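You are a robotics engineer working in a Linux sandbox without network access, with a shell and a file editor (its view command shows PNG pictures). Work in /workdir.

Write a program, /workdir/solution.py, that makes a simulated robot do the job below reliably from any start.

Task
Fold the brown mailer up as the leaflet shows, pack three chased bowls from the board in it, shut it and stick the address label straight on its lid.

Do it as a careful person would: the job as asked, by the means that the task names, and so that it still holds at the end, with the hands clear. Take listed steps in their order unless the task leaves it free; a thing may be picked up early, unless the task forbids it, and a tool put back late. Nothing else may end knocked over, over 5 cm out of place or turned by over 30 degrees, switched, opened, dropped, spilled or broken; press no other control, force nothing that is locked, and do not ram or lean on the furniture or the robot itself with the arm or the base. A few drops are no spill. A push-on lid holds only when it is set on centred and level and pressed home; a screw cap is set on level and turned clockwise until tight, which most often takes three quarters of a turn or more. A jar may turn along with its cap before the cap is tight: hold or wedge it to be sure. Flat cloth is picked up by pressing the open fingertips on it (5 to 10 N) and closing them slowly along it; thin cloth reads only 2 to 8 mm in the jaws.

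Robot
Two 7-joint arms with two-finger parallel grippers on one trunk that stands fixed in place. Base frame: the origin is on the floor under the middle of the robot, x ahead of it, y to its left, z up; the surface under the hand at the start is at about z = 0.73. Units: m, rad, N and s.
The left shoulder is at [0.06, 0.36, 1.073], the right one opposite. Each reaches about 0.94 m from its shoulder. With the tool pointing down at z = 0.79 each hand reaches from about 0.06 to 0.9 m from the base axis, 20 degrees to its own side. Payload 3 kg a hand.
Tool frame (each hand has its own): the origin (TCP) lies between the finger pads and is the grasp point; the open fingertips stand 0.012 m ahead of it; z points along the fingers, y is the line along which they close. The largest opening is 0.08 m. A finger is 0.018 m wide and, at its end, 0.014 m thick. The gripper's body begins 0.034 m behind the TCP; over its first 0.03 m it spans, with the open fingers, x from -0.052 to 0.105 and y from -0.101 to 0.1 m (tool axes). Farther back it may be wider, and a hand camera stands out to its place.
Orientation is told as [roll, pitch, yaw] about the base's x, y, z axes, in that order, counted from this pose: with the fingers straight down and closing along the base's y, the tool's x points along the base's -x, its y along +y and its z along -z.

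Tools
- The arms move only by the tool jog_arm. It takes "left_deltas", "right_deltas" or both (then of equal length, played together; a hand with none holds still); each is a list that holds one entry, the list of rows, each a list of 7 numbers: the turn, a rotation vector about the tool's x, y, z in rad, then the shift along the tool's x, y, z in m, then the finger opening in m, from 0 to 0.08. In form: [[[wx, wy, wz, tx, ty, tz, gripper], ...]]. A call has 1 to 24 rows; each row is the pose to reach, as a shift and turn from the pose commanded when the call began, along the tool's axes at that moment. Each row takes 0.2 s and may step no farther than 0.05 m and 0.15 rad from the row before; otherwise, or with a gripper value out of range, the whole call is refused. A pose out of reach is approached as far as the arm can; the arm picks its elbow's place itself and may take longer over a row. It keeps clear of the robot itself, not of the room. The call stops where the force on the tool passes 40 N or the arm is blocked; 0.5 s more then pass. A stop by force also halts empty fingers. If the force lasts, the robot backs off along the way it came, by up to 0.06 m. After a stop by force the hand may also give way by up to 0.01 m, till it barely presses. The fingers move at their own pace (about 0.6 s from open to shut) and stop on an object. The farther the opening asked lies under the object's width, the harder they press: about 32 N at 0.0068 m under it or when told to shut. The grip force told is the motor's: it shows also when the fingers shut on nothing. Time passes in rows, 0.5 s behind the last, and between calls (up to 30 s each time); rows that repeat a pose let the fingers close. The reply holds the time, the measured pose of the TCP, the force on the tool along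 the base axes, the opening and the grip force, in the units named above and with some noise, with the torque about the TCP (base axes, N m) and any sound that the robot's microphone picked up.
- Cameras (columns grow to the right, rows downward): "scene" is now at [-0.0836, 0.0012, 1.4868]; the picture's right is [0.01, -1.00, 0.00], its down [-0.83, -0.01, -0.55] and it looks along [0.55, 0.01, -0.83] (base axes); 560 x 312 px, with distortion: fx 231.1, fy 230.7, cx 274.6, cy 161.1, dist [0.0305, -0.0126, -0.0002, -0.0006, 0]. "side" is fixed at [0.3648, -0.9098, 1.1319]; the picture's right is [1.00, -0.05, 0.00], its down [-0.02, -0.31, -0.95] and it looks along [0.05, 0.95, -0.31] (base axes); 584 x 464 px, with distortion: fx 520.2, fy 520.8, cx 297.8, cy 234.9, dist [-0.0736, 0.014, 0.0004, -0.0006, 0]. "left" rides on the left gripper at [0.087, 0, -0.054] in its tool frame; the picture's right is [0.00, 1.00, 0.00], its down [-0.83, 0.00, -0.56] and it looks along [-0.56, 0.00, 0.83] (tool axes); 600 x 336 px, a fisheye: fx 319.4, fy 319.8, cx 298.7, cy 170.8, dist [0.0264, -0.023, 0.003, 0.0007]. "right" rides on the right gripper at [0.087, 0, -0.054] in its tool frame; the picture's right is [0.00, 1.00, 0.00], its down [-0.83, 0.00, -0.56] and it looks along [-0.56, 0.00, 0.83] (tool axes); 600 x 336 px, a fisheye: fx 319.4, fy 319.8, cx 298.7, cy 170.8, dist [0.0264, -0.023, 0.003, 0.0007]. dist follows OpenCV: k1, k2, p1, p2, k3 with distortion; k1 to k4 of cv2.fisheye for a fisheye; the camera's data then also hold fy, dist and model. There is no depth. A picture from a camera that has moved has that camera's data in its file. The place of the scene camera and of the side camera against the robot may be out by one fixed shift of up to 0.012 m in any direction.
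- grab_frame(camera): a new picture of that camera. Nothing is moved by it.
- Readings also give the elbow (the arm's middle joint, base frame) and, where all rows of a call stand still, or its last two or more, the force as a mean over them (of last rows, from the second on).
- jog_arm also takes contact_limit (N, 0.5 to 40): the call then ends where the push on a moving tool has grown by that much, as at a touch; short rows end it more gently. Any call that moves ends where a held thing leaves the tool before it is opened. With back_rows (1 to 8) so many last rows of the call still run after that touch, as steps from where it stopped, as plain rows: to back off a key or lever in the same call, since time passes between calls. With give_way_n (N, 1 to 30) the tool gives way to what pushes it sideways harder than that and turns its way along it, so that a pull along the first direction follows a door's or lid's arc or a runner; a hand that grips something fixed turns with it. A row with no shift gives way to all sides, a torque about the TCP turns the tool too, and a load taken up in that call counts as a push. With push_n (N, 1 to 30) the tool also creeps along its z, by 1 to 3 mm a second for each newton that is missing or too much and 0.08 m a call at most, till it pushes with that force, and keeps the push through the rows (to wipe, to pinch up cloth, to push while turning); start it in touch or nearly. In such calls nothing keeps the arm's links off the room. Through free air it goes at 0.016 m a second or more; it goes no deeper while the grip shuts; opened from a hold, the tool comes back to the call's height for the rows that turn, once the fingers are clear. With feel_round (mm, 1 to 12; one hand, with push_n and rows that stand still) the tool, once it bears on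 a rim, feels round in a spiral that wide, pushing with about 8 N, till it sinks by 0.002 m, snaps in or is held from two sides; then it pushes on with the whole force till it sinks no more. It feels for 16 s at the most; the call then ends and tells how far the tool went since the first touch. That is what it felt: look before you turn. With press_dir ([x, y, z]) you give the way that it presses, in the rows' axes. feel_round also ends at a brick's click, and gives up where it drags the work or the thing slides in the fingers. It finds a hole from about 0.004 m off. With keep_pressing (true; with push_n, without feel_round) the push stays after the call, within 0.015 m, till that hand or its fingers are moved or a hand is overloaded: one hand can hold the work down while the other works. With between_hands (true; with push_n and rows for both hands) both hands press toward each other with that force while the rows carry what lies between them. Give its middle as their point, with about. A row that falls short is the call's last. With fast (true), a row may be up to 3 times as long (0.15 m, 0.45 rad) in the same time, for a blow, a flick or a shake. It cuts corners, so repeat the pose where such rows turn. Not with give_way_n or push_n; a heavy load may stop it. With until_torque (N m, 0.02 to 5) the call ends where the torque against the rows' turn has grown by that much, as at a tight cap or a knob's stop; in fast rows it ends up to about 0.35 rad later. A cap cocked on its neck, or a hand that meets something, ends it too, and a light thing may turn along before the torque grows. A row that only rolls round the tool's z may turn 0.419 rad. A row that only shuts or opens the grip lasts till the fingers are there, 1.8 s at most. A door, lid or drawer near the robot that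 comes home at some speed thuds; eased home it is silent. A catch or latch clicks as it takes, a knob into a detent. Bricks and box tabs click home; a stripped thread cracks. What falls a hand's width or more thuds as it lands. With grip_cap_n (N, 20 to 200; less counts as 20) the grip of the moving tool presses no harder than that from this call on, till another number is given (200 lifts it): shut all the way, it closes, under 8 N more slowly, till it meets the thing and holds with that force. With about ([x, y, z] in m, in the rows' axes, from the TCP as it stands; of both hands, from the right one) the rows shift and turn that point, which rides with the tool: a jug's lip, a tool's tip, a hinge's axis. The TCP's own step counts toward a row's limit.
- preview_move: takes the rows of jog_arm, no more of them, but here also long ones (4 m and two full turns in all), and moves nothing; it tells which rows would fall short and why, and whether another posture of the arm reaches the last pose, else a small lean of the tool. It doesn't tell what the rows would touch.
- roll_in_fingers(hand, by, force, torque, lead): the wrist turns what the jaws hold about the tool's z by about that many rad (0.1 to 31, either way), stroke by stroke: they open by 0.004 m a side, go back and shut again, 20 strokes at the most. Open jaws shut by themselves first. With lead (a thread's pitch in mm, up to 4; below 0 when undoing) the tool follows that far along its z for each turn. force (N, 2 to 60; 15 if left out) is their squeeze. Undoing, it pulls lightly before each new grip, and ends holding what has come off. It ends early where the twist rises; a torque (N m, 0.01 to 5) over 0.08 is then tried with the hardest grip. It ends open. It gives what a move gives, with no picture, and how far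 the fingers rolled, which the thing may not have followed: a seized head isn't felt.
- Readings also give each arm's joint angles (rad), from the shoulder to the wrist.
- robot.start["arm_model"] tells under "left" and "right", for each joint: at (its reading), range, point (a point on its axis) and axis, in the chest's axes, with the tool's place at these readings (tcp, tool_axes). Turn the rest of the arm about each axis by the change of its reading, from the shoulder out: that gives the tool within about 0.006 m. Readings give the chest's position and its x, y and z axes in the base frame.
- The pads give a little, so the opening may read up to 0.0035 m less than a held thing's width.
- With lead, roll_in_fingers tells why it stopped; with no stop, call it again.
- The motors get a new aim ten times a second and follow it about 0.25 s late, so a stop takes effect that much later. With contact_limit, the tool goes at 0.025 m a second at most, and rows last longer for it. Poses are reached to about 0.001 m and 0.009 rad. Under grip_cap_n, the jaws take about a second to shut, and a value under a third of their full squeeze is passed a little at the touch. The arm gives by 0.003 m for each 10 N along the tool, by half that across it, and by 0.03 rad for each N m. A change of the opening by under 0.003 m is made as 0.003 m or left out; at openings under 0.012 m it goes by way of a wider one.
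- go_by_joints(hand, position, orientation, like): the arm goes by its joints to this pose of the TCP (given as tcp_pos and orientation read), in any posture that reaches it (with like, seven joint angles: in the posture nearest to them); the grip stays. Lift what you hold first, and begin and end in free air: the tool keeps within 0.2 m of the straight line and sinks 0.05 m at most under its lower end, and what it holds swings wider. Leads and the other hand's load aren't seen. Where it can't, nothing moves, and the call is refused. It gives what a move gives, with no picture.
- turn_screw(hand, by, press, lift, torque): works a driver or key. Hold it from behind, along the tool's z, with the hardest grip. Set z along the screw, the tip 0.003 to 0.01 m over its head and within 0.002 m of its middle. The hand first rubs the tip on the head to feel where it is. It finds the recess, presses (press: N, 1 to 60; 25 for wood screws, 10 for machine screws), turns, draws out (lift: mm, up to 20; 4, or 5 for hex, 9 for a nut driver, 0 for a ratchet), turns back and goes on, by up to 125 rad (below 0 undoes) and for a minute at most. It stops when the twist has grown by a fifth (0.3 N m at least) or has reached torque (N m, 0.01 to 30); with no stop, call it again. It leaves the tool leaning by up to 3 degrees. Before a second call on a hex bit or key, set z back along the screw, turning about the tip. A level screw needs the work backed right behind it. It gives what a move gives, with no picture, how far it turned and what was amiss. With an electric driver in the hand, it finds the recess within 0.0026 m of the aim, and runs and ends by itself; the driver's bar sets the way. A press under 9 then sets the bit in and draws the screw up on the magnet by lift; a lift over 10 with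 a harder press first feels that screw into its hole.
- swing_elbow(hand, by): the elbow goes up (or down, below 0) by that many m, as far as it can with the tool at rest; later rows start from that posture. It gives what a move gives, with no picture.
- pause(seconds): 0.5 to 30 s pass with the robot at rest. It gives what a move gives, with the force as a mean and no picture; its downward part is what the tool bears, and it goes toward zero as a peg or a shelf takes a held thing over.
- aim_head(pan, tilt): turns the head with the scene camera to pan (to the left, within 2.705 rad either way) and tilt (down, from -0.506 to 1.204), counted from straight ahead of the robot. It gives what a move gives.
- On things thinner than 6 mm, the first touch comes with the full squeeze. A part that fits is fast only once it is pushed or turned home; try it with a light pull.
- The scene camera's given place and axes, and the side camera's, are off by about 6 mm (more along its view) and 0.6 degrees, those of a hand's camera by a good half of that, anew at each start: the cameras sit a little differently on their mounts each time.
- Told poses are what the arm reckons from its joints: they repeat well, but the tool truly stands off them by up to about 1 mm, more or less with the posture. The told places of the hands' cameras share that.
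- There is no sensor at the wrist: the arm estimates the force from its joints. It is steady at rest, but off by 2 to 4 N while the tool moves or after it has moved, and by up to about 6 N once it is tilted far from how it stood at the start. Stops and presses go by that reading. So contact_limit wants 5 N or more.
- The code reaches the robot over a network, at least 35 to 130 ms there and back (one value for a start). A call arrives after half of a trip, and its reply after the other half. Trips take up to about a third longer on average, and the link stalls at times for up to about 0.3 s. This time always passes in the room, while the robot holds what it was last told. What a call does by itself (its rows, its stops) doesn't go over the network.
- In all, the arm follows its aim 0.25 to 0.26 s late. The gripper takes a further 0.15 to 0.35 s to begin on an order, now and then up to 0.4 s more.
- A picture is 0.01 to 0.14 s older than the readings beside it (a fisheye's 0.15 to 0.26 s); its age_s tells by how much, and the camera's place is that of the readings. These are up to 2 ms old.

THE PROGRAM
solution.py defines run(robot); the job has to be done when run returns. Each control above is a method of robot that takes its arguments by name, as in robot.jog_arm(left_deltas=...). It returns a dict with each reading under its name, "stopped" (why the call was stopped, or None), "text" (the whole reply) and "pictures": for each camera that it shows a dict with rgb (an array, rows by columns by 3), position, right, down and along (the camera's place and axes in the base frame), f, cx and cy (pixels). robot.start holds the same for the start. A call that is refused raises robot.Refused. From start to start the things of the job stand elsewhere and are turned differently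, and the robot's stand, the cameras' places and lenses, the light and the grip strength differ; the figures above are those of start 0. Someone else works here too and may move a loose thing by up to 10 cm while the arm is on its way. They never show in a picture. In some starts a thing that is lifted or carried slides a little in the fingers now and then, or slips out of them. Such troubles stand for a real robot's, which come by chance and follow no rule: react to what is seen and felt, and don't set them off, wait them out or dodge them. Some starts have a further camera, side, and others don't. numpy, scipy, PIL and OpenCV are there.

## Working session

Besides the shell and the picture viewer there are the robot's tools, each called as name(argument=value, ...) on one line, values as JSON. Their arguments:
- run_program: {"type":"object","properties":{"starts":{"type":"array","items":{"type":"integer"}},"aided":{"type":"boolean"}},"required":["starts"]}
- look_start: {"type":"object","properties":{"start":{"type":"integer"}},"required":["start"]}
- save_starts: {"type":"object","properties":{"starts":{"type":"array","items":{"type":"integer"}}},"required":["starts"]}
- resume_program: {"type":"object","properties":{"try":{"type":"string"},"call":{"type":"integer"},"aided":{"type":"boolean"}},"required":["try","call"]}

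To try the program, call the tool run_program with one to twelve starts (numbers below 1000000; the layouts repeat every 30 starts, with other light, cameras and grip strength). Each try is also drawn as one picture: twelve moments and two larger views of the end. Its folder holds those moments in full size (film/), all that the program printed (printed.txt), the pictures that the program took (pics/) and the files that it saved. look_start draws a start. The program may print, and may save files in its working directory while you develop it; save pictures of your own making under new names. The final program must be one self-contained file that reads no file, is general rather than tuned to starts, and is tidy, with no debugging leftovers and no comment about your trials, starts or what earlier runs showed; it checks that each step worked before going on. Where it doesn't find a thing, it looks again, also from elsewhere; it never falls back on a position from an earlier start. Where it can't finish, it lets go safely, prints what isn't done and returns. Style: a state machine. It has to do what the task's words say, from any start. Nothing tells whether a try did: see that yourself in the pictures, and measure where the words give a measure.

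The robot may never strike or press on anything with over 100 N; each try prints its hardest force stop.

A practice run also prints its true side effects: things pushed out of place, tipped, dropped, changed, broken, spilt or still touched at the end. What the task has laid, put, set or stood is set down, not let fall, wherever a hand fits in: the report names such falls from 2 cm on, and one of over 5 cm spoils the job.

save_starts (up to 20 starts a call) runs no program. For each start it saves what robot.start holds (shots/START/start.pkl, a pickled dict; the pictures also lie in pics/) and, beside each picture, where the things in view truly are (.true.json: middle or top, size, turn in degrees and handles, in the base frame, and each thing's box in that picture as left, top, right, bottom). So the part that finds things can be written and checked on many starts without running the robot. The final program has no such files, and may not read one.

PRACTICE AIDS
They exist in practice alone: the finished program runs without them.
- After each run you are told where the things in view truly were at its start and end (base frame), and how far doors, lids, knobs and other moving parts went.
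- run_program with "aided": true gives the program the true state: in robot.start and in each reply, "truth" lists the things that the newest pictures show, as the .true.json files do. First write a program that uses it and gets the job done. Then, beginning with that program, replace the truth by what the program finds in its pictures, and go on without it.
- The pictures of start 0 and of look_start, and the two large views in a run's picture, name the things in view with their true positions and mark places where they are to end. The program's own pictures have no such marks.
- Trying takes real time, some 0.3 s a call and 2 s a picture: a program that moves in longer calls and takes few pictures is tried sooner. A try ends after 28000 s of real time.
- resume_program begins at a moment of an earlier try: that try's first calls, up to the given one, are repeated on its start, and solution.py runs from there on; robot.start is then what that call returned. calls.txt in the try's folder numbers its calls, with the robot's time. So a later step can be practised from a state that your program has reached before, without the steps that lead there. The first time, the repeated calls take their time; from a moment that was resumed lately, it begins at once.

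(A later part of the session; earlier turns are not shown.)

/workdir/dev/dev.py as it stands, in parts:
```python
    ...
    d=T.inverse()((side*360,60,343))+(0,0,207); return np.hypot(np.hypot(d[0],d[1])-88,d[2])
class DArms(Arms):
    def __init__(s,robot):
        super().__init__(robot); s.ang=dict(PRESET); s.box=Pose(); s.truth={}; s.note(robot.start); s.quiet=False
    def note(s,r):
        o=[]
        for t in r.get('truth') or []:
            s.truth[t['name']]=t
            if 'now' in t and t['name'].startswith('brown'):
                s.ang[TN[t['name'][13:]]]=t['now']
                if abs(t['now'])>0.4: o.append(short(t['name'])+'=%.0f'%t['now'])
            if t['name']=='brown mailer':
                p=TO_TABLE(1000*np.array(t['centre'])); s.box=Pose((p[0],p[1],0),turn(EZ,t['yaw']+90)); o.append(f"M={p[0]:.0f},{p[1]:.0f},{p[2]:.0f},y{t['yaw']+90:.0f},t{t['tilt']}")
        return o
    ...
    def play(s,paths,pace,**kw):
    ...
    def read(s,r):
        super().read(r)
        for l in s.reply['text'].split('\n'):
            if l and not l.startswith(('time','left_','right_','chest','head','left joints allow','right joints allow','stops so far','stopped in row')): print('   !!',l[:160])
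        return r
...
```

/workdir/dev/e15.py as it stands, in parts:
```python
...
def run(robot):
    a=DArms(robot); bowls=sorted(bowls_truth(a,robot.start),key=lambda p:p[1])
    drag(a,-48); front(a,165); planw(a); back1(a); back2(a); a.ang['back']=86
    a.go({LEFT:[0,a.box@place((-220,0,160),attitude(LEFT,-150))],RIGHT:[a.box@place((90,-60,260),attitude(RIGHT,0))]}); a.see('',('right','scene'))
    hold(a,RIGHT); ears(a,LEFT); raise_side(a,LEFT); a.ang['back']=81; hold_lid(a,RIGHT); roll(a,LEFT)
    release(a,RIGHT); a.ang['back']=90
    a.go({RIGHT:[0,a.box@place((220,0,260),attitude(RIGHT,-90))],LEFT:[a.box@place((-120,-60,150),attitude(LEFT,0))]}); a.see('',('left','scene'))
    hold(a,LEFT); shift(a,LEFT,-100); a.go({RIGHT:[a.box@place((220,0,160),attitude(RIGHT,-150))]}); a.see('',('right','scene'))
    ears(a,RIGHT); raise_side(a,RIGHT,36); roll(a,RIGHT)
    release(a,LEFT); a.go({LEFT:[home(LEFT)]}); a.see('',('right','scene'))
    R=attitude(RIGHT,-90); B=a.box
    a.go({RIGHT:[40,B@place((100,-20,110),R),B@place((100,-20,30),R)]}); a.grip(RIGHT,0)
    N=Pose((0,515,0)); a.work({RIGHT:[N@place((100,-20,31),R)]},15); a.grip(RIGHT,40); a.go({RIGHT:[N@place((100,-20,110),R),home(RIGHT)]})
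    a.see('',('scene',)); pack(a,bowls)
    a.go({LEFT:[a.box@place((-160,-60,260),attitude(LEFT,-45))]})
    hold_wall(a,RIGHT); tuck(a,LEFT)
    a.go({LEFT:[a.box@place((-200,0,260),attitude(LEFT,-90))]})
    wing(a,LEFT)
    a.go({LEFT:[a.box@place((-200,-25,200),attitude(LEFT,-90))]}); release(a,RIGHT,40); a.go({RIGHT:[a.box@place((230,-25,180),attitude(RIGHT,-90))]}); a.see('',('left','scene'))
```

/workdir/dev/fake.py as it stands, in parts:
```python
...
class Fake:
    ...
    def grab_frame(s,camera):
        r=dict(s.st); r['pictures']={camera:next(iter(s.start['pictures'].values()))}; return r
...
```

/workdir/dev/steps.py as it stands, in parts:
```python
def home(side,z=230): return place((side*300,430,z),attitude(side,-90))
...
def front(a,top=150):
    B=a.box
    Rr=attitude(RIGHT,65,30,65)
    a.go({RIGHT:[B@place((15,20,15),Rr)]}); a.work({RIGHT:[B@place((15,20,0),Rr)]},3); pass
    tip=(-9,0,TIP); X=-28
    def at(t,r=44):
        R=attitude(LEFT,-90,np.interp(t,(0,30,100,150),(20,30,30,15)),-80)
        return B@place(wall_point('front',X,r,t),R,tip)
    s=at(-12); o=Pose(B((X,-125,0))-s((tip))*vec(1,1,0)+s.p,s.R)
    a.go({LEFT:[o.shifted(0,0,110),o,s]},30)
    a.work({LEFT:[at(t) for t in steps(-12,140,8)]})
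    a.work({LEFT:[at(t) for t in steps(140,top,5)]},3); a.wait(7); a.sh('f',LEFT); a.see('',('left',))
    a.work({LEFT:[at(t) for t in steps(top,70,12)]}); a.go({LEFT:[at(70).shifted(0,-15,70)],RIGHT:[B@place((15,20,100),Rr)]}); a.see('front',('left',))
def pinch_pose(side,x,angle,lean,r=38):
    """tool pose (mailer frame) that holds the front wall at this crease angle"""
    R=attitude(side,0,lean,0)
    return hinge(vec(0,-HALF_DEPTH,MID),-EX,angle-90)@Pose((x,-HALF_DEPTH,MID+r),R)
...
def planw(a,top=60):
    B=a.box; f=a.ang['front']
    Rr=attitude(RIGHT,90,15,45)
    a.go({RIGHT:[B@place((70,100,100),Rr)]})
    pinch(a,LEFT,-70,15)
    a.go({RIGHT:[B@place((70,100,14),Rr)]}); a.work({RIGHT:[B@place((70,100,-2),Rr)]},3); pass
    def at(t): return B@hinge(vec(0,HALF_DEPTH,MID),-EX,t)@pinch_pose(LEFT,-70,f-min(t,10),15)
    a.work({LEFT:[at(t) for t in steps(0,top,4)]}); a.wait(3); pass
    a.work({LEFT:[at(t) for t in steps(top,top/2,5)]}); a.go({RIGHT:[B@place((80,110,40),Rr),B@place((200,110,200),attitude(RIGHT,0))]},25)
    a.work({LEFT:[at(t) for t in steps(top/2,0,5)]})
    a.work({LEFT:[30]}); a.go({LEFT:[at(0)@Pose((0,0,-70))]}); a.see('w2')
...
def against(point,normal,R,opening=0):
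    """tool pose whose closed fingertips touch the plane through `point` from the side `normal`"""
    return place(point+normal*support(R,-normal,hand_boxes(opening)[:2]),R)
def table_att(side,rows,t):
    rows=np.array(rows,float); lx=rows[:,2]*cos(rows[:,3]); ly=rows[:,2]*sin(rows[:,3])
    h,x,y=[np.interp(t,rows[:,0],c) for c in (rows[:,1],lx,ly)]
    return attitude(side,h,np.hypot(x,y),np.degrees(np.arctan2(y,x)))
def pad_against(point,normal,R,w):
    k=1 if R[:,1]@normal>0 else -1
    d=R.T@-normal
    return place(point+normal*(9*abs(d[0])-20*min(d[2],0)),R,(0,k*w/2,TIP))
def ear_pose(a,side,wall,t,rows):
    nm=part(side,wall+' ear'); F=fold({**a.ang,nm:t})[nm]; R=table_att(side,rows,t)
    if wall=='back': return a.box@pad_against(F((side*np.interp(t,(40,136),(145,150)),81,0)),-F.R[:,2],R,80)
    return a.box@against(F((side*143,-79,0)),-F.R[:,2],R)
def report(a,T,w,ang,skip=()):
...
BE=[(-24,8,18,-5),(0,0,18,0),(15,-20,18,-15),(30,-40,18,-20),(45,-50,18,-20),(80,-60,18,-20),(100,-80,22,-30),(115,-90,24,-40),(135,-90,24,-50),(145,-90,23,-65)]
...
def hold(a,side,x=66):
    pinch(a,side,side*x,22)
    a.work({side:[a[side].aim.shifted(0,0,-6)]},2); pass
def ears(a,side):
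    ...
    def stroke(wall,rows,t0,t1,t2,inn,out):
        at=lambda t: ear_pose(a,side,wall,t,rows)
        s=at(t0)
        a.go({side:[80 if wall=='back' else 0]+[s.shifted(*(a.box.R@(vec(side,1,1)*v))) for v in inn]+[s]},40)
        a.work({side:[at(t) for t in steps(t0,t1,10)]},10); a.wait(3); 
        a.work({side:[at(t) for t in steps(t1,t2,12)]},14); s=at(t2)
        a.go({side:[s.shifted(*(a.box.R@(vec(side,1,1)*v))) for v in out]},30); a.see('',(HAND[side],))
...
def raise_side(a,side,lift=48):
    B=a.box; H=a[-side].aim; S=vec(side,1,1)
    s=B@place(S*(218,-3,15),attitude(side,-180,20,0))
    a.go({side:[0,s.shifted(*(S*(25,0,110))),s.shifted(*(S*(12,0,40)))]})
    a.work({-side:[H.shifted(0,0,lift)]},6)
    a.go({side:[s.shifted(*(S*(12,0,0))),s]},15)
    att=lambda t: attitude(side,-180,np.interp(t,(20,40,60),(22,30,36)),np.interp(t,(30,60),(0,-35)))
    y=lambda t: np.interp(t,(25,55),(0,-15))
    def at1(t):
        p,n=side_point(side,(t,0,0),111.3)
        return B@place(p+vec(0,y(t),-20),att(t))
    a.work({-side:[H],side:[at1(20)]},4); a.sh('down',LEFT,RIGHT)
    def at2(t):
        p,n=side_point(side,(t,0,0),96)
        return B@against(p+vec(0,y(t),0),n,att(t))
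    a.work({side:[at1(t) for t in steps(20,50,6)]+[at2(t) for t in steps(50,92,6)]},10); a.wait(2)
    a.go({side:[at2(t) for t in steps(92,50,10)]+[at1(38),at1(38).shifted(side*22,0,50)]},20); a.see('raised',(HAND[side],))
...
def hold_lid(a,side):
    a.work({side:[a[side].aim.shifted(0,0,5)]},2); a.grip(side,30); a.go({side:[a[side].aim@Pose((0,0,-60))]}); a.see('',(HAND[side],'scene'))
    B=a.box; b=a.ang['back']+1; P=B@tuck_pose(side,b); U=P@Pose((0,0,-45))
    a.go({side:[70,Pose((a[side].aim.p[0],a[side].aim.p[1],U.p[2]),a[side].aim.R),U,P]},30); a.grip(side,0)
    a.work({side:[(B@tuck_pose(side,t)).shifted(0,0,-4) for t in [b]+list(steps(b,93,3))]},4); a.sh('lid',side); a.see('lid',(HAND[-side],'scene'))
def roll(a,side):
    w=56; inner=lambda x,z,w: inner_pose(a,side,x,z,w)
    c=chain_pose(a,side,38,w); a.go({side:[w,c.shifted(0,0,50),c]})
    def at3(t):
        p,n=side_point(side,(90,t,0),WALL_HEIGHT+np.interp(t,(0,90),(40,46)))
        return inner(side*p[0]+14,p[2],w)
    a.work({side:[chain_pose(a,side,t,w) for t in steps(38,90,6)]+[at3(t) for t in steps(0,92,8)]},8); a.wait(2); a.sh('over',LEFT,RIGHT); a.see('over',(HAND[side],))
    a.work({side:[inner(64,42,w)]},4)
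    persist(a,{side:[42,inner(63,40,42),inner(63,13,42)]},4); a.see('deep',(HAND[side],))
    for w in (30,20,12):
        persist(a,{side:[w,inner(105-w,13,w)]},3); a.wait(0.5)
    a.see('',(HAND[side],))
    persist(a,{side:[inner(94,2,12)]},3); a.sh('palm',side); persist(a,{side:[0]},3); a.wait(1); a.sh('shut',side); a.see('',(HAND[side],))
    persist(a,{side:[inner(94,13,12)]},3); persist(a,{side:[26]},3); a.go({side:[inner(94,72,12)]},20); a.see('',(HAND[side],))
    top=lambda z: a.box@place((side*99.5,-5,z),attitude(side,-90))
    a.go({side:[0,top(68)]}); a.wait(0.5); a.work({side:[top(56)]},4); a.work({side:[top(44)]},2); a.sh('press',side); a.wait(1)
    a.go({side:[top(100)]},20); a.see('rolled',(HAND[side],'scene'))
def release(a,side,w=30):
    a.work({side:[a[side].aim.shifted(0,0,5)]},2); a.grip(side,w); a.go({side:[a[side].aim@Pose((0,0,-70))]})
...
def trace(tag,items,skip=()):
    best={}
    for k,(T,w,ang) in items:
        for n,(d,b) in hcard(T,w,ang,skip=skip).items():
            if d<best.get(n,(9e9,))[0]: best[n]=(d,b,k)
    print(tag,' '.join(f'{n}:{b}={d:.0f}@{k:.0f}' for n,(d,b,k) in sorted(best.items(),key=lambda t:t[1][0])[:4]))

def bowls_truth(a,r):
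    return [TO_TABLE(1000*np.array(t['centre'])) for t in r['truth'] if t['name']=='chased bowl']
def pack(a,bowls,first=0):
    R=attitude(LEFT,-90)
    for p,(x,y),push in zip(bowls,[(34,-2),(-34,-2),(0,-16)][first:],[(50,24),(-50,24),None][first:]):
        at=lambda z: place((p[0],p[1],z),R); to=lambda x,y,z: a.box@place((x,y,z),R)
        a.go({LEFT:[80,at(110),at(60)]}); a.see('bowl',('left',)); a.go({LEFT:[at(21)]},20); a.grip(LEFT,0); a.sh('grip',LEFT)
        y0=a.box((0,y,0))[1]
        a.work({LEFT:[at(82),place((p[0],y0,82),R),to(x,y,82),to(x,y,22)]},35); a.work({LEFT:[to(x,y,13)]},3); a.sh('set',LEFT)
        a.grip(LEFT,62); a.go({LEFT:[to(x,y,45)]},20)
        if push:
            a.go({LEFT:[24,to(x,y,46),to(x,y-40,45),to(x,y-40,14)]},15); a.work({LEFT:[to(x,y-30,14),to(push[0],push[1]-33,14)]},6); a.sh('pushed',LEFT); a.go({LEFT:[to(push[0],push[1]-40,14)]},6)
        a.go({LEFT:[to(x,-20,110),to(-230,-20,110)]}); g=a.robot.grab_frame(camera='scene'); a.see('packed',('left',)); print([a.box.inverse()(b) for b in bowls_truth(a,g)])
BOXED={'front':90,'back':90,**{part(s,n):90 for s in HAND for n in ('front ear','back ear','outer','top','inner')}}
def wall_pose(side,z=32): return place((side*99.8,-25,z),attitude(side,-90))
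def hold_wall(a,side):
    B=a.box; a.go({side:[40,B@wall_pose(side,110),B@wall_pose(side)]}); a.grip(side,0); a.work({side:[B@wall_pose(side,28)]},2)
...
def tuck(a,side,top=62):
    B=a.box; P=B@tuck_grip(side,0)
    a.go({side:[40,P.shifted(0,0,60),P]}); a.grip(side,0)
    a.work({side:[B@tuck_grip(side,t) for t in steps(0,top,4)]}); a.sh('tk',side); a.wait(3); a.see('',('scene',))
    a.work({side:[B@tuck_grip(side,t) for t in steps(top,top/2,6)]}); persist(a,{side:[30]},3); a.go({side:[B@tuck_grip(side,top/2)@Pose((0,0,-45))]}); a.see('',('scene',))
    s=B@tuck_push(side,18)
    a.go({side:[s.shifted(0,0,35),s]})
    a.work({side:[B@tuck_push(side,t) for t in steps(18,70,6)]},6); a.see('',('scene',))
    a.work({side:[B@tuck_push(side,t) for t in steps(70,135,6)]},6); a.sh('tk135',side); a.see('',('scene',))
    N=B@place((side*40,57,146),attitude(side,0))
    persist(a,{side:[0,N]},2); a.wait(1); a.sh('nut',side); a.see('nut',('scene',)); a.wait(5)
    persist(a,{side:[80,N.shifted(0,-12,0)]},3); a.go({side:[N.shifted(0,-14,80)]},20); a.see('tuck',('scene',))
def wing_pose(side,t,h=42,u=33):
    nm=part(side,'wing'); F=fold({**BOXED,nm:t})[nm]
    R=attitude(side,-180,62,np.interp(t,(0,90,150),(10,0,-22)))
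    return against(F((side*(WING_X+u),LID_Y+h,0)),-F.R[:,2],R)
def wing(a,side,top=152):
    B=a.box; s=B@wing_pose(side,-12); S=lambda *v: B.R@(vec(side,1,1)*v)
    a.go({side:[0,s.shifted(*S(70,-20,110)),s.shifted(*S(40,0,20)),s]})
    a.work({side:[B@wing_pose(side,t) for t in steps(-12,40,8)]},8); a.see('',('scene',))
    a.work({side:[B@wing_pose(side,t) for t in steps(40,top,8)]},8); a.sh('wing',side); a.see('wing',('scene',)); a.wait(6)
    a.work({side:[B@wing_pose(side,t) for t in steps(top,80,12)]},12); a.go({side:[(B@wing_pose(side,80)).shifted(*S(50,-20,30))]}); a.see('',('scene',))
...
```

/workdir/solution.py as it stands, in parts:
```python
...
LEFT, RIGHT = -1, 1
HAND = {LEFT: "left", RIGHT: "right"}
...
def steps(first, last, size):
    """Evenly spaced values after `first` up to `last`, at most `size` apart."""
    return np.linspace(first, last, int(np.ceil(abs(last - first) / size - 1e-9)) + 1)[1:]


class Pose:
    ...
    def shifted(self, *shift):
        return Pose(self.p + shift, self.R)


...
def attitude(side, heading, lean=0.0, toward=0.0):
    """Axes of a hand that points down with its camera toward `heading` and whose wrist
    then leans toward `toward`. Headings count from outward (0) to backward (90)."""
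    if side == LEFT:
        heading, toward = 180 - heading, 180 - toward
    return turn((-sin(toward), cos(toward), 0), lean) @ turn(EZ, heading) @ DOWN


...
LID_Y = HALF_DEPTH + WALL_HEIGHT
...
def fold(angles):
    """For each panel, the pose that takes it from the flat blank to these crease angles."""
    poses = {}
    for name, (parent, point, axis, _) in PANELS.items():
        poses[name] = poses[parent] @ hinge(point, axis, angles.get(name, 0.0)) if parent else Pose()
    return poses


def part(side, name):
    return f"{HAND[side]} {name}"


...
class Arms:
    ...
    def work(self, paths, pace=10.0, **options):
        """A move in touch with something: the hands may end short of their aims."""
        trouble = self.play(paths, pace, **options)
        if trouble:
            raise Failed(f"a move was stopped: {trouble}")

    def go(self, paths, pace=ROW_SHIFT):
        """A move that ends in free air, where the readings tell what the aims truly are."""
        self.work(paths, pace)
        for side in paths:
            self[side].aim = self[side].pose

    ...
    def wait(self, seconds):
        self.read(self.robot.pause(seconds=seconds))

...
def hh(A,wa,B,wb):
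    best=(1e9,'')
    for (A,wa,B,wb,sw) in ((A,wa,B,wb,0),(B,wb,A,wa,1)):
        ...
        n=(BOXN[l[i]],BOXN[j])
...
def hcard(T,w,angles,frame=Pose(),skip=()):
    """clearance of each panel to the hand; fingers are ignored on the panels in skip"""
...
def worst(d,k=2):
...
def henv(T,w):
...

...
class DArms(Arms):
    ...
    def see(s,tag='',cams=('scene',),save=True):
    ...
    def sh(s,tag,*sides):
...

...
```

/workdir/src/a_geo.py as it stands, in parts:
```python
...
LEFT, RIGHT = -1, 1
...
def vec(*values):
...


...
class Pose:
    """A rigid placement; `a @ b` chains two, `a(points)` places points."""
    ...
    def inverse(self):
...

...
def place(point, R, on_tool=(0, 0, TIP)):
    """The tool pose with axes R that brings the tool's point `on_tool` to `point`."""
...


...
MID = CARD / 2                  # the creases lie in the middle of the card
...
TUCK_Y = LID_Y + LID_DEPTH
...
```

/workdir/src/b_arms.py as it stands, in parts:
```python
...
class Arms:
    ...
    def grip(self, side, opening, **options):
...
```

resume_program(try="038_start19", call=223, aided=true)

```text
start 19: the program ran to its end; ended at 497 s after 56 calls; force stops 0; side effects: none; picture: runs/039_start19/film.png
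truly, at the start (base frame, m): brown mailer middle [0.546, 0.001, 0.731], turned -90.0 degrees; chased bowl middle [0.619, 0.35, 0.751], turned -71.0 degrees; brown mailer inside top [0.55, 0.001, 0.733], turned -90.0 degrees; chased bowl middle [0.529, 0.318, 0.751], turned -71.0 degrees; chased bowl middle [0.709, 0.381, 0.751], turned -71.0 degrees; address label middle [0.528, -0.323, 0.805], turned -92.0 degrees; brown mailer right front ear middle [0.462, -0.125, 0.731], turned to -0.0 degrees (shut 90.0, open 0.0); brown mailer front wall middle [0.461, 0.001, 0.731], turned to 0.0 degrees (shut 90.0, open 0.0); brown mailer right outer wall middle [0.546, -0.129, 0.731], turned to -0.0 degrees (shut 90.0, open 0.0); brown mailer right wall top middle [0.546, -0.159, 0.731], turned to 0.0 degrees (shut 90.0, open 0.0); brown mailer right inner wall middle [0.546, -0.188, 0.731], turned to 0.0 degrees (shut 90.0, open 0.0); brown mailer right back ear middle [0.631, -0.125, 0.731], turned to 0.0 degrees (shut 90.0, open 0.0); brown mailer back wall middle [0.632, 0.001, 0.731], turned to -0.0 degrees (shut 90.0, open 0.0); brown mailer left front ear middle [0.462, 0.127, 0.731], turned to -0.0 degrees (shut 90.0, open 0.0); brown mailer left outer wall middle [0.546, 0.131, 0.731], turned to -0.0 degrees (shut 90.0, open 0.0); board middle [0.619, 0.35, 0.735], turned -71.0 degrees
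truly, at the end (base frame, m): brown mailer middle [0.518, 0.0, 0.731], turned -90.0 degrees; chased bowl middle [0.54, -0.042, 0.744], turned -69.0 degrees; brown mailer inside top [0.522, 0.0, 0.733], turned -90.0 degrees; chased bowl middle [0.541, 0.049, 0.744], turned -79.0 degrees; chased bowl middle [0.503, 0.003, 0.744], turned -74.0 degrees; address label middle [0.528, -0.323, 0.805], turned -92.0 degrees; brown mailer left lid wing middle [0.559, 0.095, 0.844], turned to 81.7 degrees (shut 90.0, open 0.0); brown mailer right lid wing middle [0.579, -0.111, 0.844], turned to -1.2 degrees (shut 90.0, open 0.0); brown mailer left wall top middle [0.517, 0.1, 0.784], turned to 91.1 degrees (shut 90.0, open 0.0); brown mailer right wall top middle [0.518, -0.1, 0.784], turned to 91.5 degrees (shut 90.0, open 0.0); label feeder middle [0.571, -0.325, 0.767], turned -92.0 degrees; brown mailer right outer wall middle [0.518, -0.103, 0.758], turned to 89.5 degrees (shut 90.0, open 0.0); brown mailer left outer wall middle [0.517, 0.104, 0.758], turned to 89.5 degrees (shut 90.0, open 0.0); brown mailer right front ear middle [0.485, -0.1, 0.757], turned to 89.5 degrees (shut 90.0, open 0.0); brown mailer left front ear middle [0.484, 0.1, 0.757], turned to 89.5 degrees (shut 90.0, open 0.0); brown mailer right inner wall middle [0.518, -0.096, 0.758], turned to 87.7 degrees (shut 90.0, open 0.0)
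truly, parts that move: brown mailer right front ear turns from 90 (shut) to 0 (open) degrees: -0 at the start, -63.5 to 144.2 on the way, 89.5 at the end; brown mailer front wall turns from 90 (shut) to 0 (open) degrees: 0 at the start, 0 to 156.2 on the way, 90.4 at the end; brown mailer right outer wall turns from 90 (shut) to 0 (open) degrees: -0 at the start, -0 to 90.5 on the way, 89.5 at the end; brown mailer right wall top turns from 90 (shut) to 0 (open) degrees: 0 at the start, 0 to 99.2 on the way, 91.5 at the end; brown mailer right inner wall turns from 90 (shut) to 0 (open) degrees: 0 at the start, 0 to 106.9 on the way, 87.7 at the end; brown mailer right back ear turns from 90 (shut) to 0 (open) degrees: 0 at the start, -31.5 to 136.4 on the way, 89.5 at the end; brown mailer back wall turns from 90 (shut) to 0 (open) degrees: -0 at the start, -0 to 149.2 on the way, 89.6 at the end; brown mailer left front ear turns from 90 (shut) to 0 (open) degrees: -0 at the start, -60.7 to 143.9 on the way, 89.5 at the end
   <bowl> M=0,517,1,y0,t0 LWT=91 LOW=90 LFE=90 LIW=88 LBE=90 RLW=-1 RWT=92
[grip] t=414 l tip=[-329.8  -14.9   20.5] e=[ 0.  -0.1  0.1] F=[-0.9 -0.3  1.2] w=51.7
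[set] t=418 l tip=[  0.1 -15.4  13.7] e=[0.1 0.6 0.7] F=[-2.4 -0.8  5.2] w=51.7
   <packed> M=0,517,1,y0,t0 LWT=91 LOW=90 LFE=90 LIW=88 LBE=90 LID=0 FW=90
[array([42., 23., 14.]), array([-49.,  25.,  14.]), array([ -3., -14.,  14.])]
[tk] t=437 l tip=[-40.2  42.1 178.4] e=[-0.3 -0.7  0.8] F=[-3.6 -1.3  4.7] w=2.8
   <> M=-2,519,1,y0,t0 RFE=90 RWT=92 ROW=90 RIW=88 TF=58 RBE=90 LID=3 FW=90 RLW=-1
   <> M=-2,519,1,y0,t0 RFE=90 RWT=92 ROW=90 RIW=88 RBE=90 TF=29 FW=90 RLW=-1 BW=90 LID=2
   <> M=-1,518,1,y0,t0 RFE=90 RWT=92 ROW=90 RIW=88 TF=42 RBE=90 LID=7 RLW=-1 FW=90
[tk135] t=452 l tip=[-38.7  48.2 149.1] e=[ 0.3 -0.4  2.3] F=[-3.  -0.4  7.4] w=29.9
   <> M=-1,518,1,y0,t0 RFE=90 RWT=92 ROW=90 RIW=88 TF=134 RBE=90 LID=1 FW=90 RLW=-1
[nut] t=455 l tip=[-38.8  55.9 148.5] e=[ 0.2 -0.1  2.5] F=[-3.5 -2.4  8.6] w=4.6
   <nut> M=-1,518,1,y0,t0 RFE=90 RWT=92 ROW=90 RIW=88 TF=172 RBE=90 LID=3 FW=90 RLW=-1
   <tuck> M=-1,518,2,y0,t0 RFE=90 RWT=92 ROW=90 RIW=88 RBE=90 TF=103 FW=90 RLW=-1 BW=90 LID=2
   <> M=-3,515,2,y2,t0 RFE=90 RWT=93 ROW=90 RIW=88 LLW=25 RBE=90 LWT=91 LBE=90 LOW=90 LIW=88
[wing] t=478 l tip=[-66.7  37.9  95.8] e=[-1.3  0.1 -0.9] F=[-6.  -1.6  0.2] w=0.0
   <wing> M=0,519,3,y-1,t1 RFE=90 LLW=142 RWT=93 ROW=90 RIW=88 LWT=91 RBE=90 LBE=90 LIW=88 LOW=90
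   <> M=-1,518,2,y0,t0 RFE=90 RWT=93 ROW=90 RIW=88 RBE=90 LLW=82 LWT=91 FW=90 RLW=-1 LOW=90
   <> M=0,518,1,y0,t0 LLW=82 RLW=-1 LWT=91 RWT=92 ROW=90 LOW=90 RFE=90 LFE=90 RIW=88
```

```bash
cd /workdir; tail -2 runs/039_start19/calls.txt; ls runs | tail -3; cat >> dev/steps.py <<'E'
def lid_point(t,r,x=0): return fold({**BOXED,'lid':t})['lid']((x,LID_Y+r,0))
def shut_pose(side,t,r=100,w=0):
    F=fold({**BOXED,'lid':t})['lid']; R=attitude(side,0)
    return against(F((side*0,LID_Y+r,0)),-F.R[:,2],R)
def shut(a,side):
    B=a.box; s=B@shut_pose(side,-8,92)
    r=lambda t: np.interp(t,(0,40),(92,96))
    a.go({side:[0,s.shifted(0,0,70),s]})
    last=-8
    for t in (20,40,55,65,72,80,88):
        a.work({side:[B@shut_pose(side,u,r(u)) for u in steps(last,t,4)]},6); last=t; a.sh(f's{t}',side); a.see(f's{t}',('scene',))
    P=B@shut_pose(side,90,96)
    a.work({side:[P.shifted(0,0,-7)]},2); a.wait(1); a.sh('home',side); a.see('home',('scene',))
    a.go({side:[P.shifted(0,0,15)]},3); a.wait(2); a.see('',('scene',)); a.go({side:[P.shifted(0,0,100),home(side)]}); a.see('shut',('scene',HAND[side]))
E
cat > dev/t1.py <<'E'
side=RIGHT
trace('shut',[(t,(shut_pose(side,t,np.interp(t,(0,40),(92,96))),0,{**BOXED,'tuck':103,'right wing':90,'left wing':90,'lid':t})) for t in steps(-8,90,4)],())
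trace('shut',[(t,(shut_pose(side,t,np.interp(t,(0,40),(92,96))),0,{**BOXED,'tuck':103,'right wing':90,'left wing':90,'lid':t})) for t in steps(-8,90,4)],('lid',))
for t in (0,40,70,90): print(t,hh(shut_pose(side,t,96),0,wall_pose(-side),10))
trace('wing',[(t,(wing_pose(side,t),0,{**BOXED,'tuck':103,'right wing':min(t,155),'lid':-3})) for t in steps(140,166,4)],('right wing',))
E
dev/mk steps.py t1.py; python3 solution.py
```

```text
278 496.4 s grab_frame
279 496.5 s grab_frame
037_start19
038_start19
039_start19
shut lid:fin=-4@-4 tuck:fin=-4@-4 front:tip=7@90 right wing:cam=34@-4
shut tuck:fin=-4@-4 front:tip=7@90 lid:body=21@-4 right wing:cam=34@-4
0 (np.float64(29.842332032513724), 'body2/wrist')
40 (np.float64(-8.343006621560733), 'tip/body2')
70 (np.float64(-12.557014041751145), 'body/body2')
90 (np.float64(-14.799999999999955), 'block/body2')
wing right wing:body=5@166 lid:body=5@166 right top:body=15@166 front:body=15@166
```

```bash
cd /workdir; python3 - <<'E'
s=open('dev/steps.py').read()
s=s[:s.index("def lid_point")]
s=s.replace("def wall_pose(side,z=32): return place((side*99.8,-25,z)","def wall_pose(side,z=32): return place((side*99.8,-42,z)")
s=s.replace("def wing(a,side,top=152)","def wing(a,side,top=164)")
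s+='''
def shut_pose(side,t):
    p=fold({**BOXED,'lid':t})['lid']((0,TUCK_Y,MID))
    press=np.interp(t,(0,15,30),(3.5,3.5,0))
    return place(p+vec(0,np.interp(t,(30,90),(0,5)),MID+0.5-press),attitude(side,0))
def shut(a,side):
    B=a.box; s=B@shut_pose(side,0)
    a.go({side:[0,s.shifted(0,0,70),s.shifted(0,0,12)]}); a.work({side:[s]},3); a.sh('on',side)
    last=0
    for t in (20,40,60,68,76,88):
        a.work({side:[B@shut_pose(side,u) for u in steps(last,t,3)]},6); last=t; a.sh(f's{t}',side); a.see(f's{t}',('scene',))
    P=B@shut_pose(side,90)
    a.work({side:[P.shifted(0,0,-7)]},2); a.wait(1); a.sh('home',side); a.see('home',('scene',))
    a.go({side:[P.shifted(0,0,15)]},3); a.wait(2); a.see('',('scene',)); a.go({side:[P.shifted(0,0,100),home(side)]}); a.see('shut',('scene',HAND[side]))
'''
open('dev/steps.py','w').write(s)
s=open('dev/dev.py').read()
s=s.replace("if abs(t['now'])>0.4: o.append","if abs(t['now'])>0.4 and not (s.brief and any(w in t['name'] for w in (' ear',' wall'))): o.append").replace("class DArms(Arms):","class DArms(Arms):\n    brief=False")
open('dev/dev.py','w').write(s)
E
cat > dev/e16.py <<'E'
PRESET={"front":90,"back":90}
def run(robot):
    a=DArms(robot); a.brief=True; a[LEFT].opening=0; a[RIGHT].opening=40
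    a.see('',('left','scene'))
    hold_wall(a,RIGHT); a.go({LEFT:[a.box@place((-200,0,260),attitude(LEFT,-90))]})
    B=a.box; side=LEFT; s=B@wing_pose(side,70)
    a.go({side:[0,s.shifted(-60,-20,60),s]}); a.work({side:[B@wing_pose(side,t) for t in steps(70,164,8)]},8); a.see('',('scene',)); a.wait(6)
    a.work({side:[B@wing_pose(side,t) for t in steps(164,80,12)]},12); a.go({side:[(B@wing_pose(side,80)).shifted(-50,-20,30)]})
    a.go({LEFT:[a.box@place((-200,-42,200),attitude(LEFT,-90))]}); release(a,RIGHT,40); a.go({RIGHT:[a.box@place((260,-42,180),attitude(RIGHT,-90))]}); a.see('',('left','scene'))
    hold_wall(a,LEFT); wing(a,RIGHT)
    a.go({RIGHT:[a.box@place((230,-42,230),attitude(RIGHT,-90))]}); release(a,LEFT,40); a.go({LEFT:[home(LEFT)]}); a.go({RIGHT:[a.box@place((100,0,240),attitude(RIGHT,-45))]}); a.see('ready',('left','right','scene'))
    shut(a,RIGHT)
E
dev/mk steps.py e16.py
```

```text
(no output)
```

resume_program(try="039_start19", call=279, aided=true)

```text
start 19: the program crashed; ended at 566 s after 41 calls; force stops 3, the hardest at 151 N; side effects: parcel flap is still touched; picture: runs/040_start19/film.png
truly, at the start (base frame, m): brown mailer middle [0.546, 0.001, 0.731], turned -90.0 degrees; chased bowl middle [0.619, 0.35, 0.751], turned -71.0 degrees; brown mailer inside top [0.55, 0.001, 0.733], turned -90.0 degrees; chased bowl middle [0.529, 0.318, 0.751], turned -71.0 degrees; chased bowl middle [0.709, 0.381, 0.751], turned -71.0 degrees; address label middle [0.528, -0.323, 0.805], turned -92.0 degrees; brown mailer right front ear middle [0.462, -0.125, 0.731], turned to -0.0 degrees (shut 90.0, open 0.0); brown mailer front wall middle [0.461, 0.001, 0.731], turned to 0.0 degrees (shut 90.0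, open 0.0); brown mailer right outer wall middle [0.546, -0.129, 0.731], turned to -0.0 degrees (shut 90.0, open 0.0); brown mailer right wall top middle [0.546, -0.159, 0.731], turned to 0.0 degrees (shut 90.0, open 0.0); brown mailer right inner wall middle [0.546, -0.188, 0.731], turned to 0.0 degrees (shut 90.0, open 0.0); brown mailer right back ear middle [0.631, -0.125, 0.731], turned to 0.0 degrees (shut 90.0, open 0.0); brown mailer back wall middle [0.632, 0.001, 0.731], turned to -0.0 degrees (shut 90.0, open 0.0); brown mailer left front ear middle [0.462, 0.127, 0.731], turned to -0.0 degrees (shut 90.0, open 0.0); brown mailer left outer wall middle [0.546, 0.131, 0.731], turned to -0.0 degrees (shut 90.0, open 0.0); board middle [0.619, 0.35, 0.735], turned -71.0 degrees
truly, at the end (base frame, m): brown mailer middle [0.512, -0.086, 0.731], turned -86.0 degrees; chased bowl middle [0.54, -0.139, 0.744], turned -66.0 degrees; brown mailer inside top [0.516, -0.085, 0.733], turned -86.0 degrees; chased bowl middle [0.536, -0.036, 0.744], turned -79.0 degrees; chased bowl middle [0.487, -0.155, 0.744], turned -76.0 degrees; address label middle [0.528, -0.323, 0.805], turned -92.0 degrees; brown mailer tuck flap middle [0.577, -0.081, 0.922], turned to 1.5 degrees (shut 90.0, open 0.0); brown mailer lid middle [0.574, -0.082, 0.842], turned to -2.2 degrees (shut 90.0, open 0.0); brown mailer right lid wing middle [0.561, -0.175, 0.844], turned to 88.5 degrees (shut 90.0, open 0.0); brown mailer left lid wing middle [0.558, 0.027, 0.844], turned to 27.8 degrees (shut 90.0, open 0.0); brown mailer back wall middle [0.571, -0.082, 0.758], turned to 89.5 degrees (shut 90.0, open 0.0); brown mailer left wall top middle [0.505, 0.014, 0.784], turned to 92.6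 degrees (shut 90.0, open 0.0); brown mailer right wall top middle [0.518, -0.186, 0.784], turned to 91.9 degrees (shut 90.0, open 0.0); brown mailer left back ear middle [0.538, 0.016, 0.757], turned to 89.5 degrees (shut 90.0, open 0.0); brown mailer right back ear middle [0.551, -0.183, 0.757], turned to 89.5 degrees (shut 90.0, open 0.0); brown mailer right inner wall middle [0.518, -0.182, 0.758], turned to 87.3 degrees (shut 90.0, open 0.0)
truly, parts that move: brown mailer right front ear turns from 90 (shut) to 0 (open) degrees: -0 at the start, -0 to -0 on the way, -0 at the end; brown mailer front wall turns from 90 (shut) to 0 (open) degrees: 0 at the start, 0 to 90.4 on the way, 90.4 at the end; brown mailer right outer wall turns from 90 (shut) to 0 (open) degrees: -0 at the start, -0 to 90.5 on the way, 89.5 at the end; brown mailer right wall top turns from 90 (shut) to 0 (open) degrees: 0 at the start, 0 to 93.3 on the way, 91.9 at the end; brown mailer right inner wall turns from 90 (shut) to 0 (open) degrees: 0 at the start, 0 to 88.6 on the way, 87.3 at the end; brown mailer right back ear turns from 90 (shut) to 0 (open) degrees: 0 at the start, 0 to 89.5 on the way, 89.5 at the end; brown mailer back wall turns from 90 (shut) to 0 (open) degrees: -0 at the start, -0 to 89.6 on the way, 89.5 at the end; brown mailer left front ear turns from 90 (shut) to 0 (open) degrees: -0 at the start, -0 to -0 on the way, -0 at the end
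   <> M=89,505,1,y4,t0 RLW=-1 TF=0
   <> M=91,515,5,y0,t2 LLW=63 LID=-8
   <> M=88,506,1,y4,t0 LLW=28 RLW=-1 TF=0 LID=-1
   <> M=90,503,2,y2,t0 RLW=18 LLW=28
[wing] t=543 r tip=[60.6 41.6 96.4] e=[-0.2 -0.6 -0.3] F=[ 2.9 -0.7 -0.9] w=0.0
   <wing> M=87,508,3,y5,t1 RLW=152 LID=-1
   <> M=87,507,2,y4,t0 RLW=88 LLW=28
   <ready> M=87,505,1,y4,t0 TF=0 RLW=88 LID=-1 LLW=28
Traceback (most recent call last):
  File "solution.py", line 641, in run
    shut(a,RIGHT)
    ~~~~^^^^^^^^^
  File "solution.py", line 623, in shut
    a.go({side:[0,s.shifted(0,0,70),s.shifted(0,0,12)]}); a.work({side:[s]},3); a.sh('on',side)
    ~~~~^^^^^^^^^^^^^^^^^^^^^^^^^^^^^^^^^^^^^^^^^^^^^^^^
  File "solution.py", line 282, in go
    self.work(paths, pace)
    ~~~~~~~~~^^^^^^^^^^^^^
  File "solution.py", line 278, in work
    raise Failed(f"a move was stopped: {trouble}")
<run_path>.Failed: a move was stopped: stopped in row 8 (right hand): the force on the tool passed its limit at 71 N (the readings are from after the stop); the commanded pose is now the measured one
```

```bash
cd /workdir; python3 - <<'E'
s=open('dev/steps.py').read()
i=s.index("def pack("); j=s.index("BOXED=")
s=s[:i]+'''def pack(a):
    R=attitude(LEFT,-90); k=0
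    while k<3:
        (x,y),push=[((34,-2),(50,24)),((-34,-2),(-50,24)),((0,-16),None)][k]
        a.go({LEFT:[80,place((a[LEFT].aim.p[0],a[LEFT].aim.p[1],130),R),a.box@place((-230,-20,130),R),place((-330,a.box.p[1]+140,220),R)]})
        bs=[b for c in ('left','scene') for b in bowls_truth(a,a.robot.grab_frame(camera=c)) if abs(a.box.inverse()(b)[0])>110]; p=min(bs,key=lambda b:b[1]); z0=p[2]
        at=lambda z: place((p[0],p[1],z),R); to=lambda x,y,z: a.box@place((x,y,z),R)
        a.go({LEFT:[80,at(110),at(60)]}); a.see('bowl',('left',)); a.go({LEFT:[at(z0)]},20); a.grip(LEFT,0)
        y0=a.box((0,y,0))[1]
        t=a.play({LEFT:[at(82),place((p[0],y0,82),R),to(x,y,82),to(x,y,22)]},35)
        if t: print('slip',t); a.wait(2); continue
        a.work({LEFT:[to(x,y,13)]},3); k+=1
        a.grip(LEFT,62); a.go({LEFT:[to(x,y,45)]},20)
        if push:
            a.go({LEFT:[24,to(x,y,46),to(x,y-40,45),to(x,y-40,14)]},15); a.work({LEFT:[to(x,y-30,14),to(push[0],push[1]-33,14)]},6); a.go({LEFT:[to(push[0],push[1]-40,14)]},6)
        a.go({LEFT:[to(x,-20,110)]})
    a.go({LEFT:[to(-230,-20,130)]}); a.see('packed',('left','scene'))
'''+s[j:]
s=s.replace("a.sh('tk',side); a.wait(3); a.see('',('scene',))","a.wait(3)").replace("@Pose((0,0,-45))]}); a.see('',('scene',))\n    s=B@tuck_push","@Pose((0,0,-45))]})\n    s=B@tuck_push")
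s=s.replace("steps(18,70,6)]},6); a.see('',('scene',))","steps(18,70,6)]},6)").replace("a.sh('tk135',side); a.see('',('scene',))","pass").replace("steps(-12,40,8)]},8); a.see('',('scene',))","steps(-12,40,8)]},8)")
s=s.replace("a.sh('down',LEFT,RIGHT)","pass").replace("a.sh('over',LEFT,RIGHT); ","").replace("a.sh('palm',side); ","").replace("a.sh('shut',side); ","").replace("a.sh('lid',side); ","").replace("a.sh('f',LEFT); ","")
open('dev/steps.py','w').write(s)
s=open('dev/e15.py').read()
s=s[:s.index("    a.see('',('scene',)); pack(a,bowls)")]+'''    a.see('',('scene',)); a.brief=True; pack(a)
    a.go({LEFT:[a.box@place((-200,-60,260),attitude(LEFT,-45))]})
    hold_wall(a,RIGHT); tuck(a,LEFT)
    a.go({LEFT:[a.box@place((-200,0,260),attitude(LEFT,-90))]})
    wing(a,LEFT)
    a.go({LEFT:[a.box@place((-200,-42,200),attitude(LEFT,-90))]}); release(a,RIGHT,40); a.go({RIGHT:[a.box@place((260,-42,180),attitude(RIGHT,-90))]}); a.see('',('left','scene'))
    hold_wall(a,LEFT); wing(a,RIGHT)
    a.go({RIGHT:[a.box@place((230,-42,230),attitude(RIGHT,-90))]}); release(a,LEFT,40); a.go({LEFT:[home(LEFT)]}); a.go({RIGHT:[a.box@place((100,0,240),attitude(RIGHT,-45))]}); a.see('ready',('left','right','scene'))
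    shut(a,RIGHT)
'''
open('dev/e15.py','w').write(s)
E
dev/mk steps.py e15.py
```

```text
(no output)
```

run_program(starts=[49], aided=true)

```text
start 49: the program crashed; ended at 137 s after 55 calls; force stops 0; side effects: parcel front is still touched; parcel left back ear is still touched; picture: runs/041_start49/film.png
truly, at the start (base frame, m): brown mailer middle [0.546, 0.001, 0.731], turned -90.0 degrees; chased bowl middle [0.619, 0.35, 0.751], turned -71.0 degrees; brown mailer inside top [0.55, 0.001, 0.733], turned -90.0 degrees; chased bowl middle [0.529, 0.318, 0.751], turned -71.0 degrees; chased bowl middle [0.709, 0.381, 0.751], turned -71.0 degrees; address label middle [0.528, -0.323, 0.805], turned -92.0 degrees; brown mailer right front ear middle [0.462, -0.125, 0.731], turned to -0.0 degrees (shut 90.0, open 0.0); brown mailer front wall middle [0.461, 0.001, 0.731], turned to 0.0 degrees (shut 90.0, open 0.0); brown mailer right outer wall middle [0.546, -0.129, 0.731], turned to -0.0 degrees (shut 90.0, open 0.0); brown mailer left inner wall middle [0.546, 0.19, 0.731], turned to 0.0 degrees (shut 90.0, open 0.0); brown mailer right wall top middle [0.546, -0.159, 0.731], turned to 0.0 degrees (shut 90.0, open 0.0); brown mailer left front ear middle [0.462, 0.127, 0.731], turned to -0.0 degrees (shut 90.0, open 0.0); brown mailer right inner wall middle [0.546, -0.188, 0.731], turned to 0.0 degrees (shut 90.0, open 0.0); brown mailer left wall top middle [0.546, 0.161, 0.731], turned to 0.0 degrees (shut 90.0, open 0.0); board middle [0.619, 0.35, 0.735], turned -71.0 degrees; brown mailer right back ear middle [0.631, -0.125, 0.731], turned to 0.0 degrees (shut 90.0, open 0.0)
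truly, at the end (base frame, m): brown mailer middle [0.512, 0.003, 0.732], turned -89.0 degrees; chased bowl middle [0.619, 0.35, 0.751], turned -71.0 degrees; brown mailer inside top [0.516, 0.004, 0.733], turned -89.0 degrees; chased bowl middle [0.529, 0.318, 0.751], turned -71.0 degrees; chased bowl middle [0.709, 0.381, 0.751], turned -71.0 degrees; address label middle [0.528, -0.323, 0.805], turned -92.0 degrees; brown mailer left back ear middle [0.551, 0.09, 0.759], turned to 123.4 degrees (shut 90.0, open 0.0); brown mailer right front ear middle [0.441, -0.119, 0.758], turned to -36.2 degrees (shut 90.0, open 0.0); brown mailer front wall middle [0.454, 0.002, 0.758], turned to 92.9 degrees (shut 90.0, open 0.0); brown mailer back wall middle [0.574, 0.005, 0.758], turned to 82.3 degrees (shut 90.0, open 0.0); brown mailer right outer wall middle [0.514, -0.127, 0.732], turned to 0.1 degrees (shut 90.0, open 0.0); brown mailer lid middle [0.584, 0.005, 0.841], turned to 1.1 degrees (shut 90.0, open 0.0); brown mailer left outer wall middle [0.509, 0.133, 0.732], turned to 0.0 degrees (shut 90.0, open 0.0); brown mailer left lid wing middle [0.582, 0.116, 0.843], turned to 0.0 degrees (shut 90.0, open 0.0); brown mailer right wall top middle [0.515, -0.156, 0.732], turned to -0.0 degrees (shut 90.0, open 0.0); brown mailer left front ear middle [0.437, 0.124, 0.757], turned to -33.4 degrees (shut 90.0, open 0.0)
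truly, parts that move: brown mailer right front ear turns from 90 (shut) to 0 (open) degrees: -0 at the start, -65.7 to -0 on the way, -36.2 at the end; brown mailer front wall turns from 90 (shut) to 0 (open) degrees: 0 at the start, 0 to 156.9 on the way, 92.9 at the end; brown mailer right outer wall turns from 90 (shut) to 0 (open) degrees: -0 at the start, -0 to 0.6 on the way, 0.1 at the end; brown mailer left inner wall turns from 90 (shut) to 0 (open) degrees: 0 at the start, 0 to 0.2 on the way, 0.1 at the end; brown mailer right wall top turns from 90 (shut) to 0 (open) degrees: 0 at the start, 0 to 0 on the way, -0 at the end; brown mailer left front ear turns from 90 (shut) to 0 (open) degrees: -0 at the start, -60.9 to -0 on the way, -33.4 at the end; brown mailer right inner wall turns from 90 (shut) to 0 (open) degrees: 0 at the start, 0 to 0 on the way, -0 at the end; brown mailer left wall top turns from 90 (shut) to 0 (open) degrees: 0 at the start, -0.2 to 0 on the way, -0.1 at the end
   <> M=-2,505,2,y0,t0
   <> M=-3,510,1,y-1,t0 FW=157 LFE=-61 RFE=-66
   <front> M=-2,509,2,y-1,t0 FW=93 LFE=-34 RFE=-36
   <w2> M=-2,509,1,y-1,t0 LFE=-34 FW=93 BW=22 RLW=1
   <b1r> M=-4,513,1,y1,t0 FW=93 RLW=-1 LFE=-34 BW=48 TF=1 LID=1 RFE=-36
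   <b> M=-4,512,2,y1,t0 TF=1 LBE=-15 LFE=-33 LID=2 RLW=-1
   <> M=-4,512,2,y1,t0 TF=1 LBE=-15 LFE=-33 RLW=-1 LID=2
   ?? hand-hand 2 body2/block row 21/22
Traceback (most recent call last):
  File "solution.py", line 641, in run
    hold(a,RIGHT); ears(a,LEFT); raise_side(a,LEFT); a.ang['back']=81; hold_lid(a,RIGHT); roll(a,LEFT)
                   ~~~~^^^^^^^^
  File "solution.py", line 501, in ears
    stroke('back',BE,-23,136,66,[(50,-5,120),(18,0,50)],[(20,-10,70)])
    ~~~~~~^^^^^^^^^^^^^^^^^^^^^^^^^^^^^^^^^^^^^^^^^^^^^^^^^^^^^^^^^^^^
  File "solution.py", line 498, in stroke
    a.work({side:[at(t) for t in steps(t0,t1,10)]},10); a.wait(3);
    ~~~~~~^^^^^^^^^^^^^^^^^^^^^^^^^^^^^^^^^^^^^^^^^^^^
  File "solution.py", line 278, in work
    raise Failed(f"a move was stopped: {trouble}")
<run_path>.Failed: a move was stopped: stopped in row 22 (left hand): the arm was blocked (arm near the other arm); the commanded pose is now the measured one
```

```bash
cd /workdir; cat > dev/t1.py <<'E'
class A: box=Pose(); ang={'front':92,'back':86,'left front ear':-34,'right front ear':-34,'right back ear':-12}
side=LEFT
def ep(t,w,rows,ang):
    nm=part(side,'back ear'); F=fold({**ang,nm:t})[nm]; R=table_att(side,rows,t)
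    return pad_against(F((side*np.interp(t,(40,136),(145,150)),81,0)),-F.R[:,2],R,w)
for back in (86,91):
  ang={**A.ang,'back':back}
  for w in (80,64,50):
    trace(f'b{back} w{w}',[(t,(ep(t,w,BE,ang),w,{**ang,'left back ear':t})) for t in steps(-23,136,4)],('left back ear',))
    print('   ',[ (x,l,round(min(hh(ep(t,w,BE,ang),w,pinch_pose(RIGHT,x,92,l).shifted(0,0,-1),3)[0] for t in (110,125,136)))) for x,l in ((66,22),(72,22),(82,22),(82,26))])
for x,l in ((66,22),(72,22),(82,22),(82,26)):
    P=pinch_pose(RIGHT,x,92,l).shifted(0,0,-1)
    print(x,l,worst(hcard(P@Pose((0,0,0)),30,A.ang,skip=('front',)),3),'|',worst(hcard(P,30,BOXED,skip=('front',)),3),henv(P,30)[0])
E
dev/mk steps.py t1.py; python3 solution.py
```

```text
b86 w80 left wing:body2=5@-19 front:cam=5@136 left front ear:fin2=7@25 lid:block=10@136
    [(66, 22, 2), (72, 22, 5), (82, 22, 13), (82, 26, 17)]
b86 w64 left wing:block=2@-19 front:cam=4@136 left front ear:cam=6@92 lid:block=10@136
    [(66, 22, 5), (72, 22, 11), (82, 22, 18), (82, 26, 20)]
b86 w50 left wing:block=-5@-19 left front ear:cam=4@96 front:cam=4@136 lid:block=9@136
    [(66, 22, 11), (72, 22, 16), (82, 22, 21), (82, 26, 23)]
b91 w80 front:fin2=4@25 lid:block=4@136 left front ear:fin2=5@25 left wing:body2=6@-19
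    [(66, 22, 1), (72, 22, 3), (82, 22, 12), (82, 26, 14)]
b91 w64 left wing:block=-2@-19 left front ear:cam=3@92 lid:block=4@136 front:cam=6@136
    [(66, 22, 3), (72, 22, 9), (82, 22, 16), (82, 26, 18)]
b91 w50 left wing:block=-9@-19 left front ear:cam=0@96 lid:block=4@136 front:cam=6@136
    [(66, 22, 9), (72, 22, 14), (82, 22, 19), (82, 26, 20)]
66 22 front:body=7 right front ear:body=9 right wing:body=16 | right inner:body=3 right top:body=3 right outer:body=6 35.337375634780734
72 22 front:body=8 right front ear:body=9 right wing:body=16 | right outer:body=3 right top:body=3 right inner:body=5 35.337375634780734
82 22 right front ear:body=9 front:body=11 right wing:body=16 | right top:fin2=-4 right inner:fin2=-4 right front ear:fin2=1 35.337375634780734
82 26 right front ear:body=7 front:body=11 right wing:body=16 | right inner:fin2=-5 right top:fin2=-5 right front ear:fin2=-0 27.29172591142562
```

```bash
cd /workdir; python3 - <<'E'
s=open('dev/steps.py').read()
s=s.replace("-F.R[:,2],R,80)\n    return a.box@against","-F.R[:,2],R,ear_w(t))\n    return a.box@against")
s=s.replace("def ear_pose(","def ear_w(t): return float(np.interp(t,(100,136),(80,52)))\ndef ear_pose(")
s=s.replace("        at=lambda t: ear_pose(a,side,wall,t,rows)\n","        at=lambda t: ear_pose(a,side,wall,t,rows)\n        way=lambda ts: [i for t in ts for i in ([ear_w(t)] if wall=='back' else [])+[at(t)]]\n")
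s=s.replace("a.work({side:[at(t) for t in steps(t0,t1,10)]},10)","a.work({side:way(steps(t0,t1,10))},10)").replace("a.work({side:[at(t) for t in steps(t1,t2,12)]},14)","a.work({side:way(steps(t1,t2,12))},14)")
open('dev/steps.py','w').write(s)
s=open('dev/e15.py').read()
s=s.replace("hold(a,RIGHT)","hold(a,RIGHT,80)").replace("hold(a,LEFT)","hold(a,LEFT,72)")
open('dev/e15.py','w').write(s)
E
dev/mk steps.py e15.py
```

```text
(no output)
```

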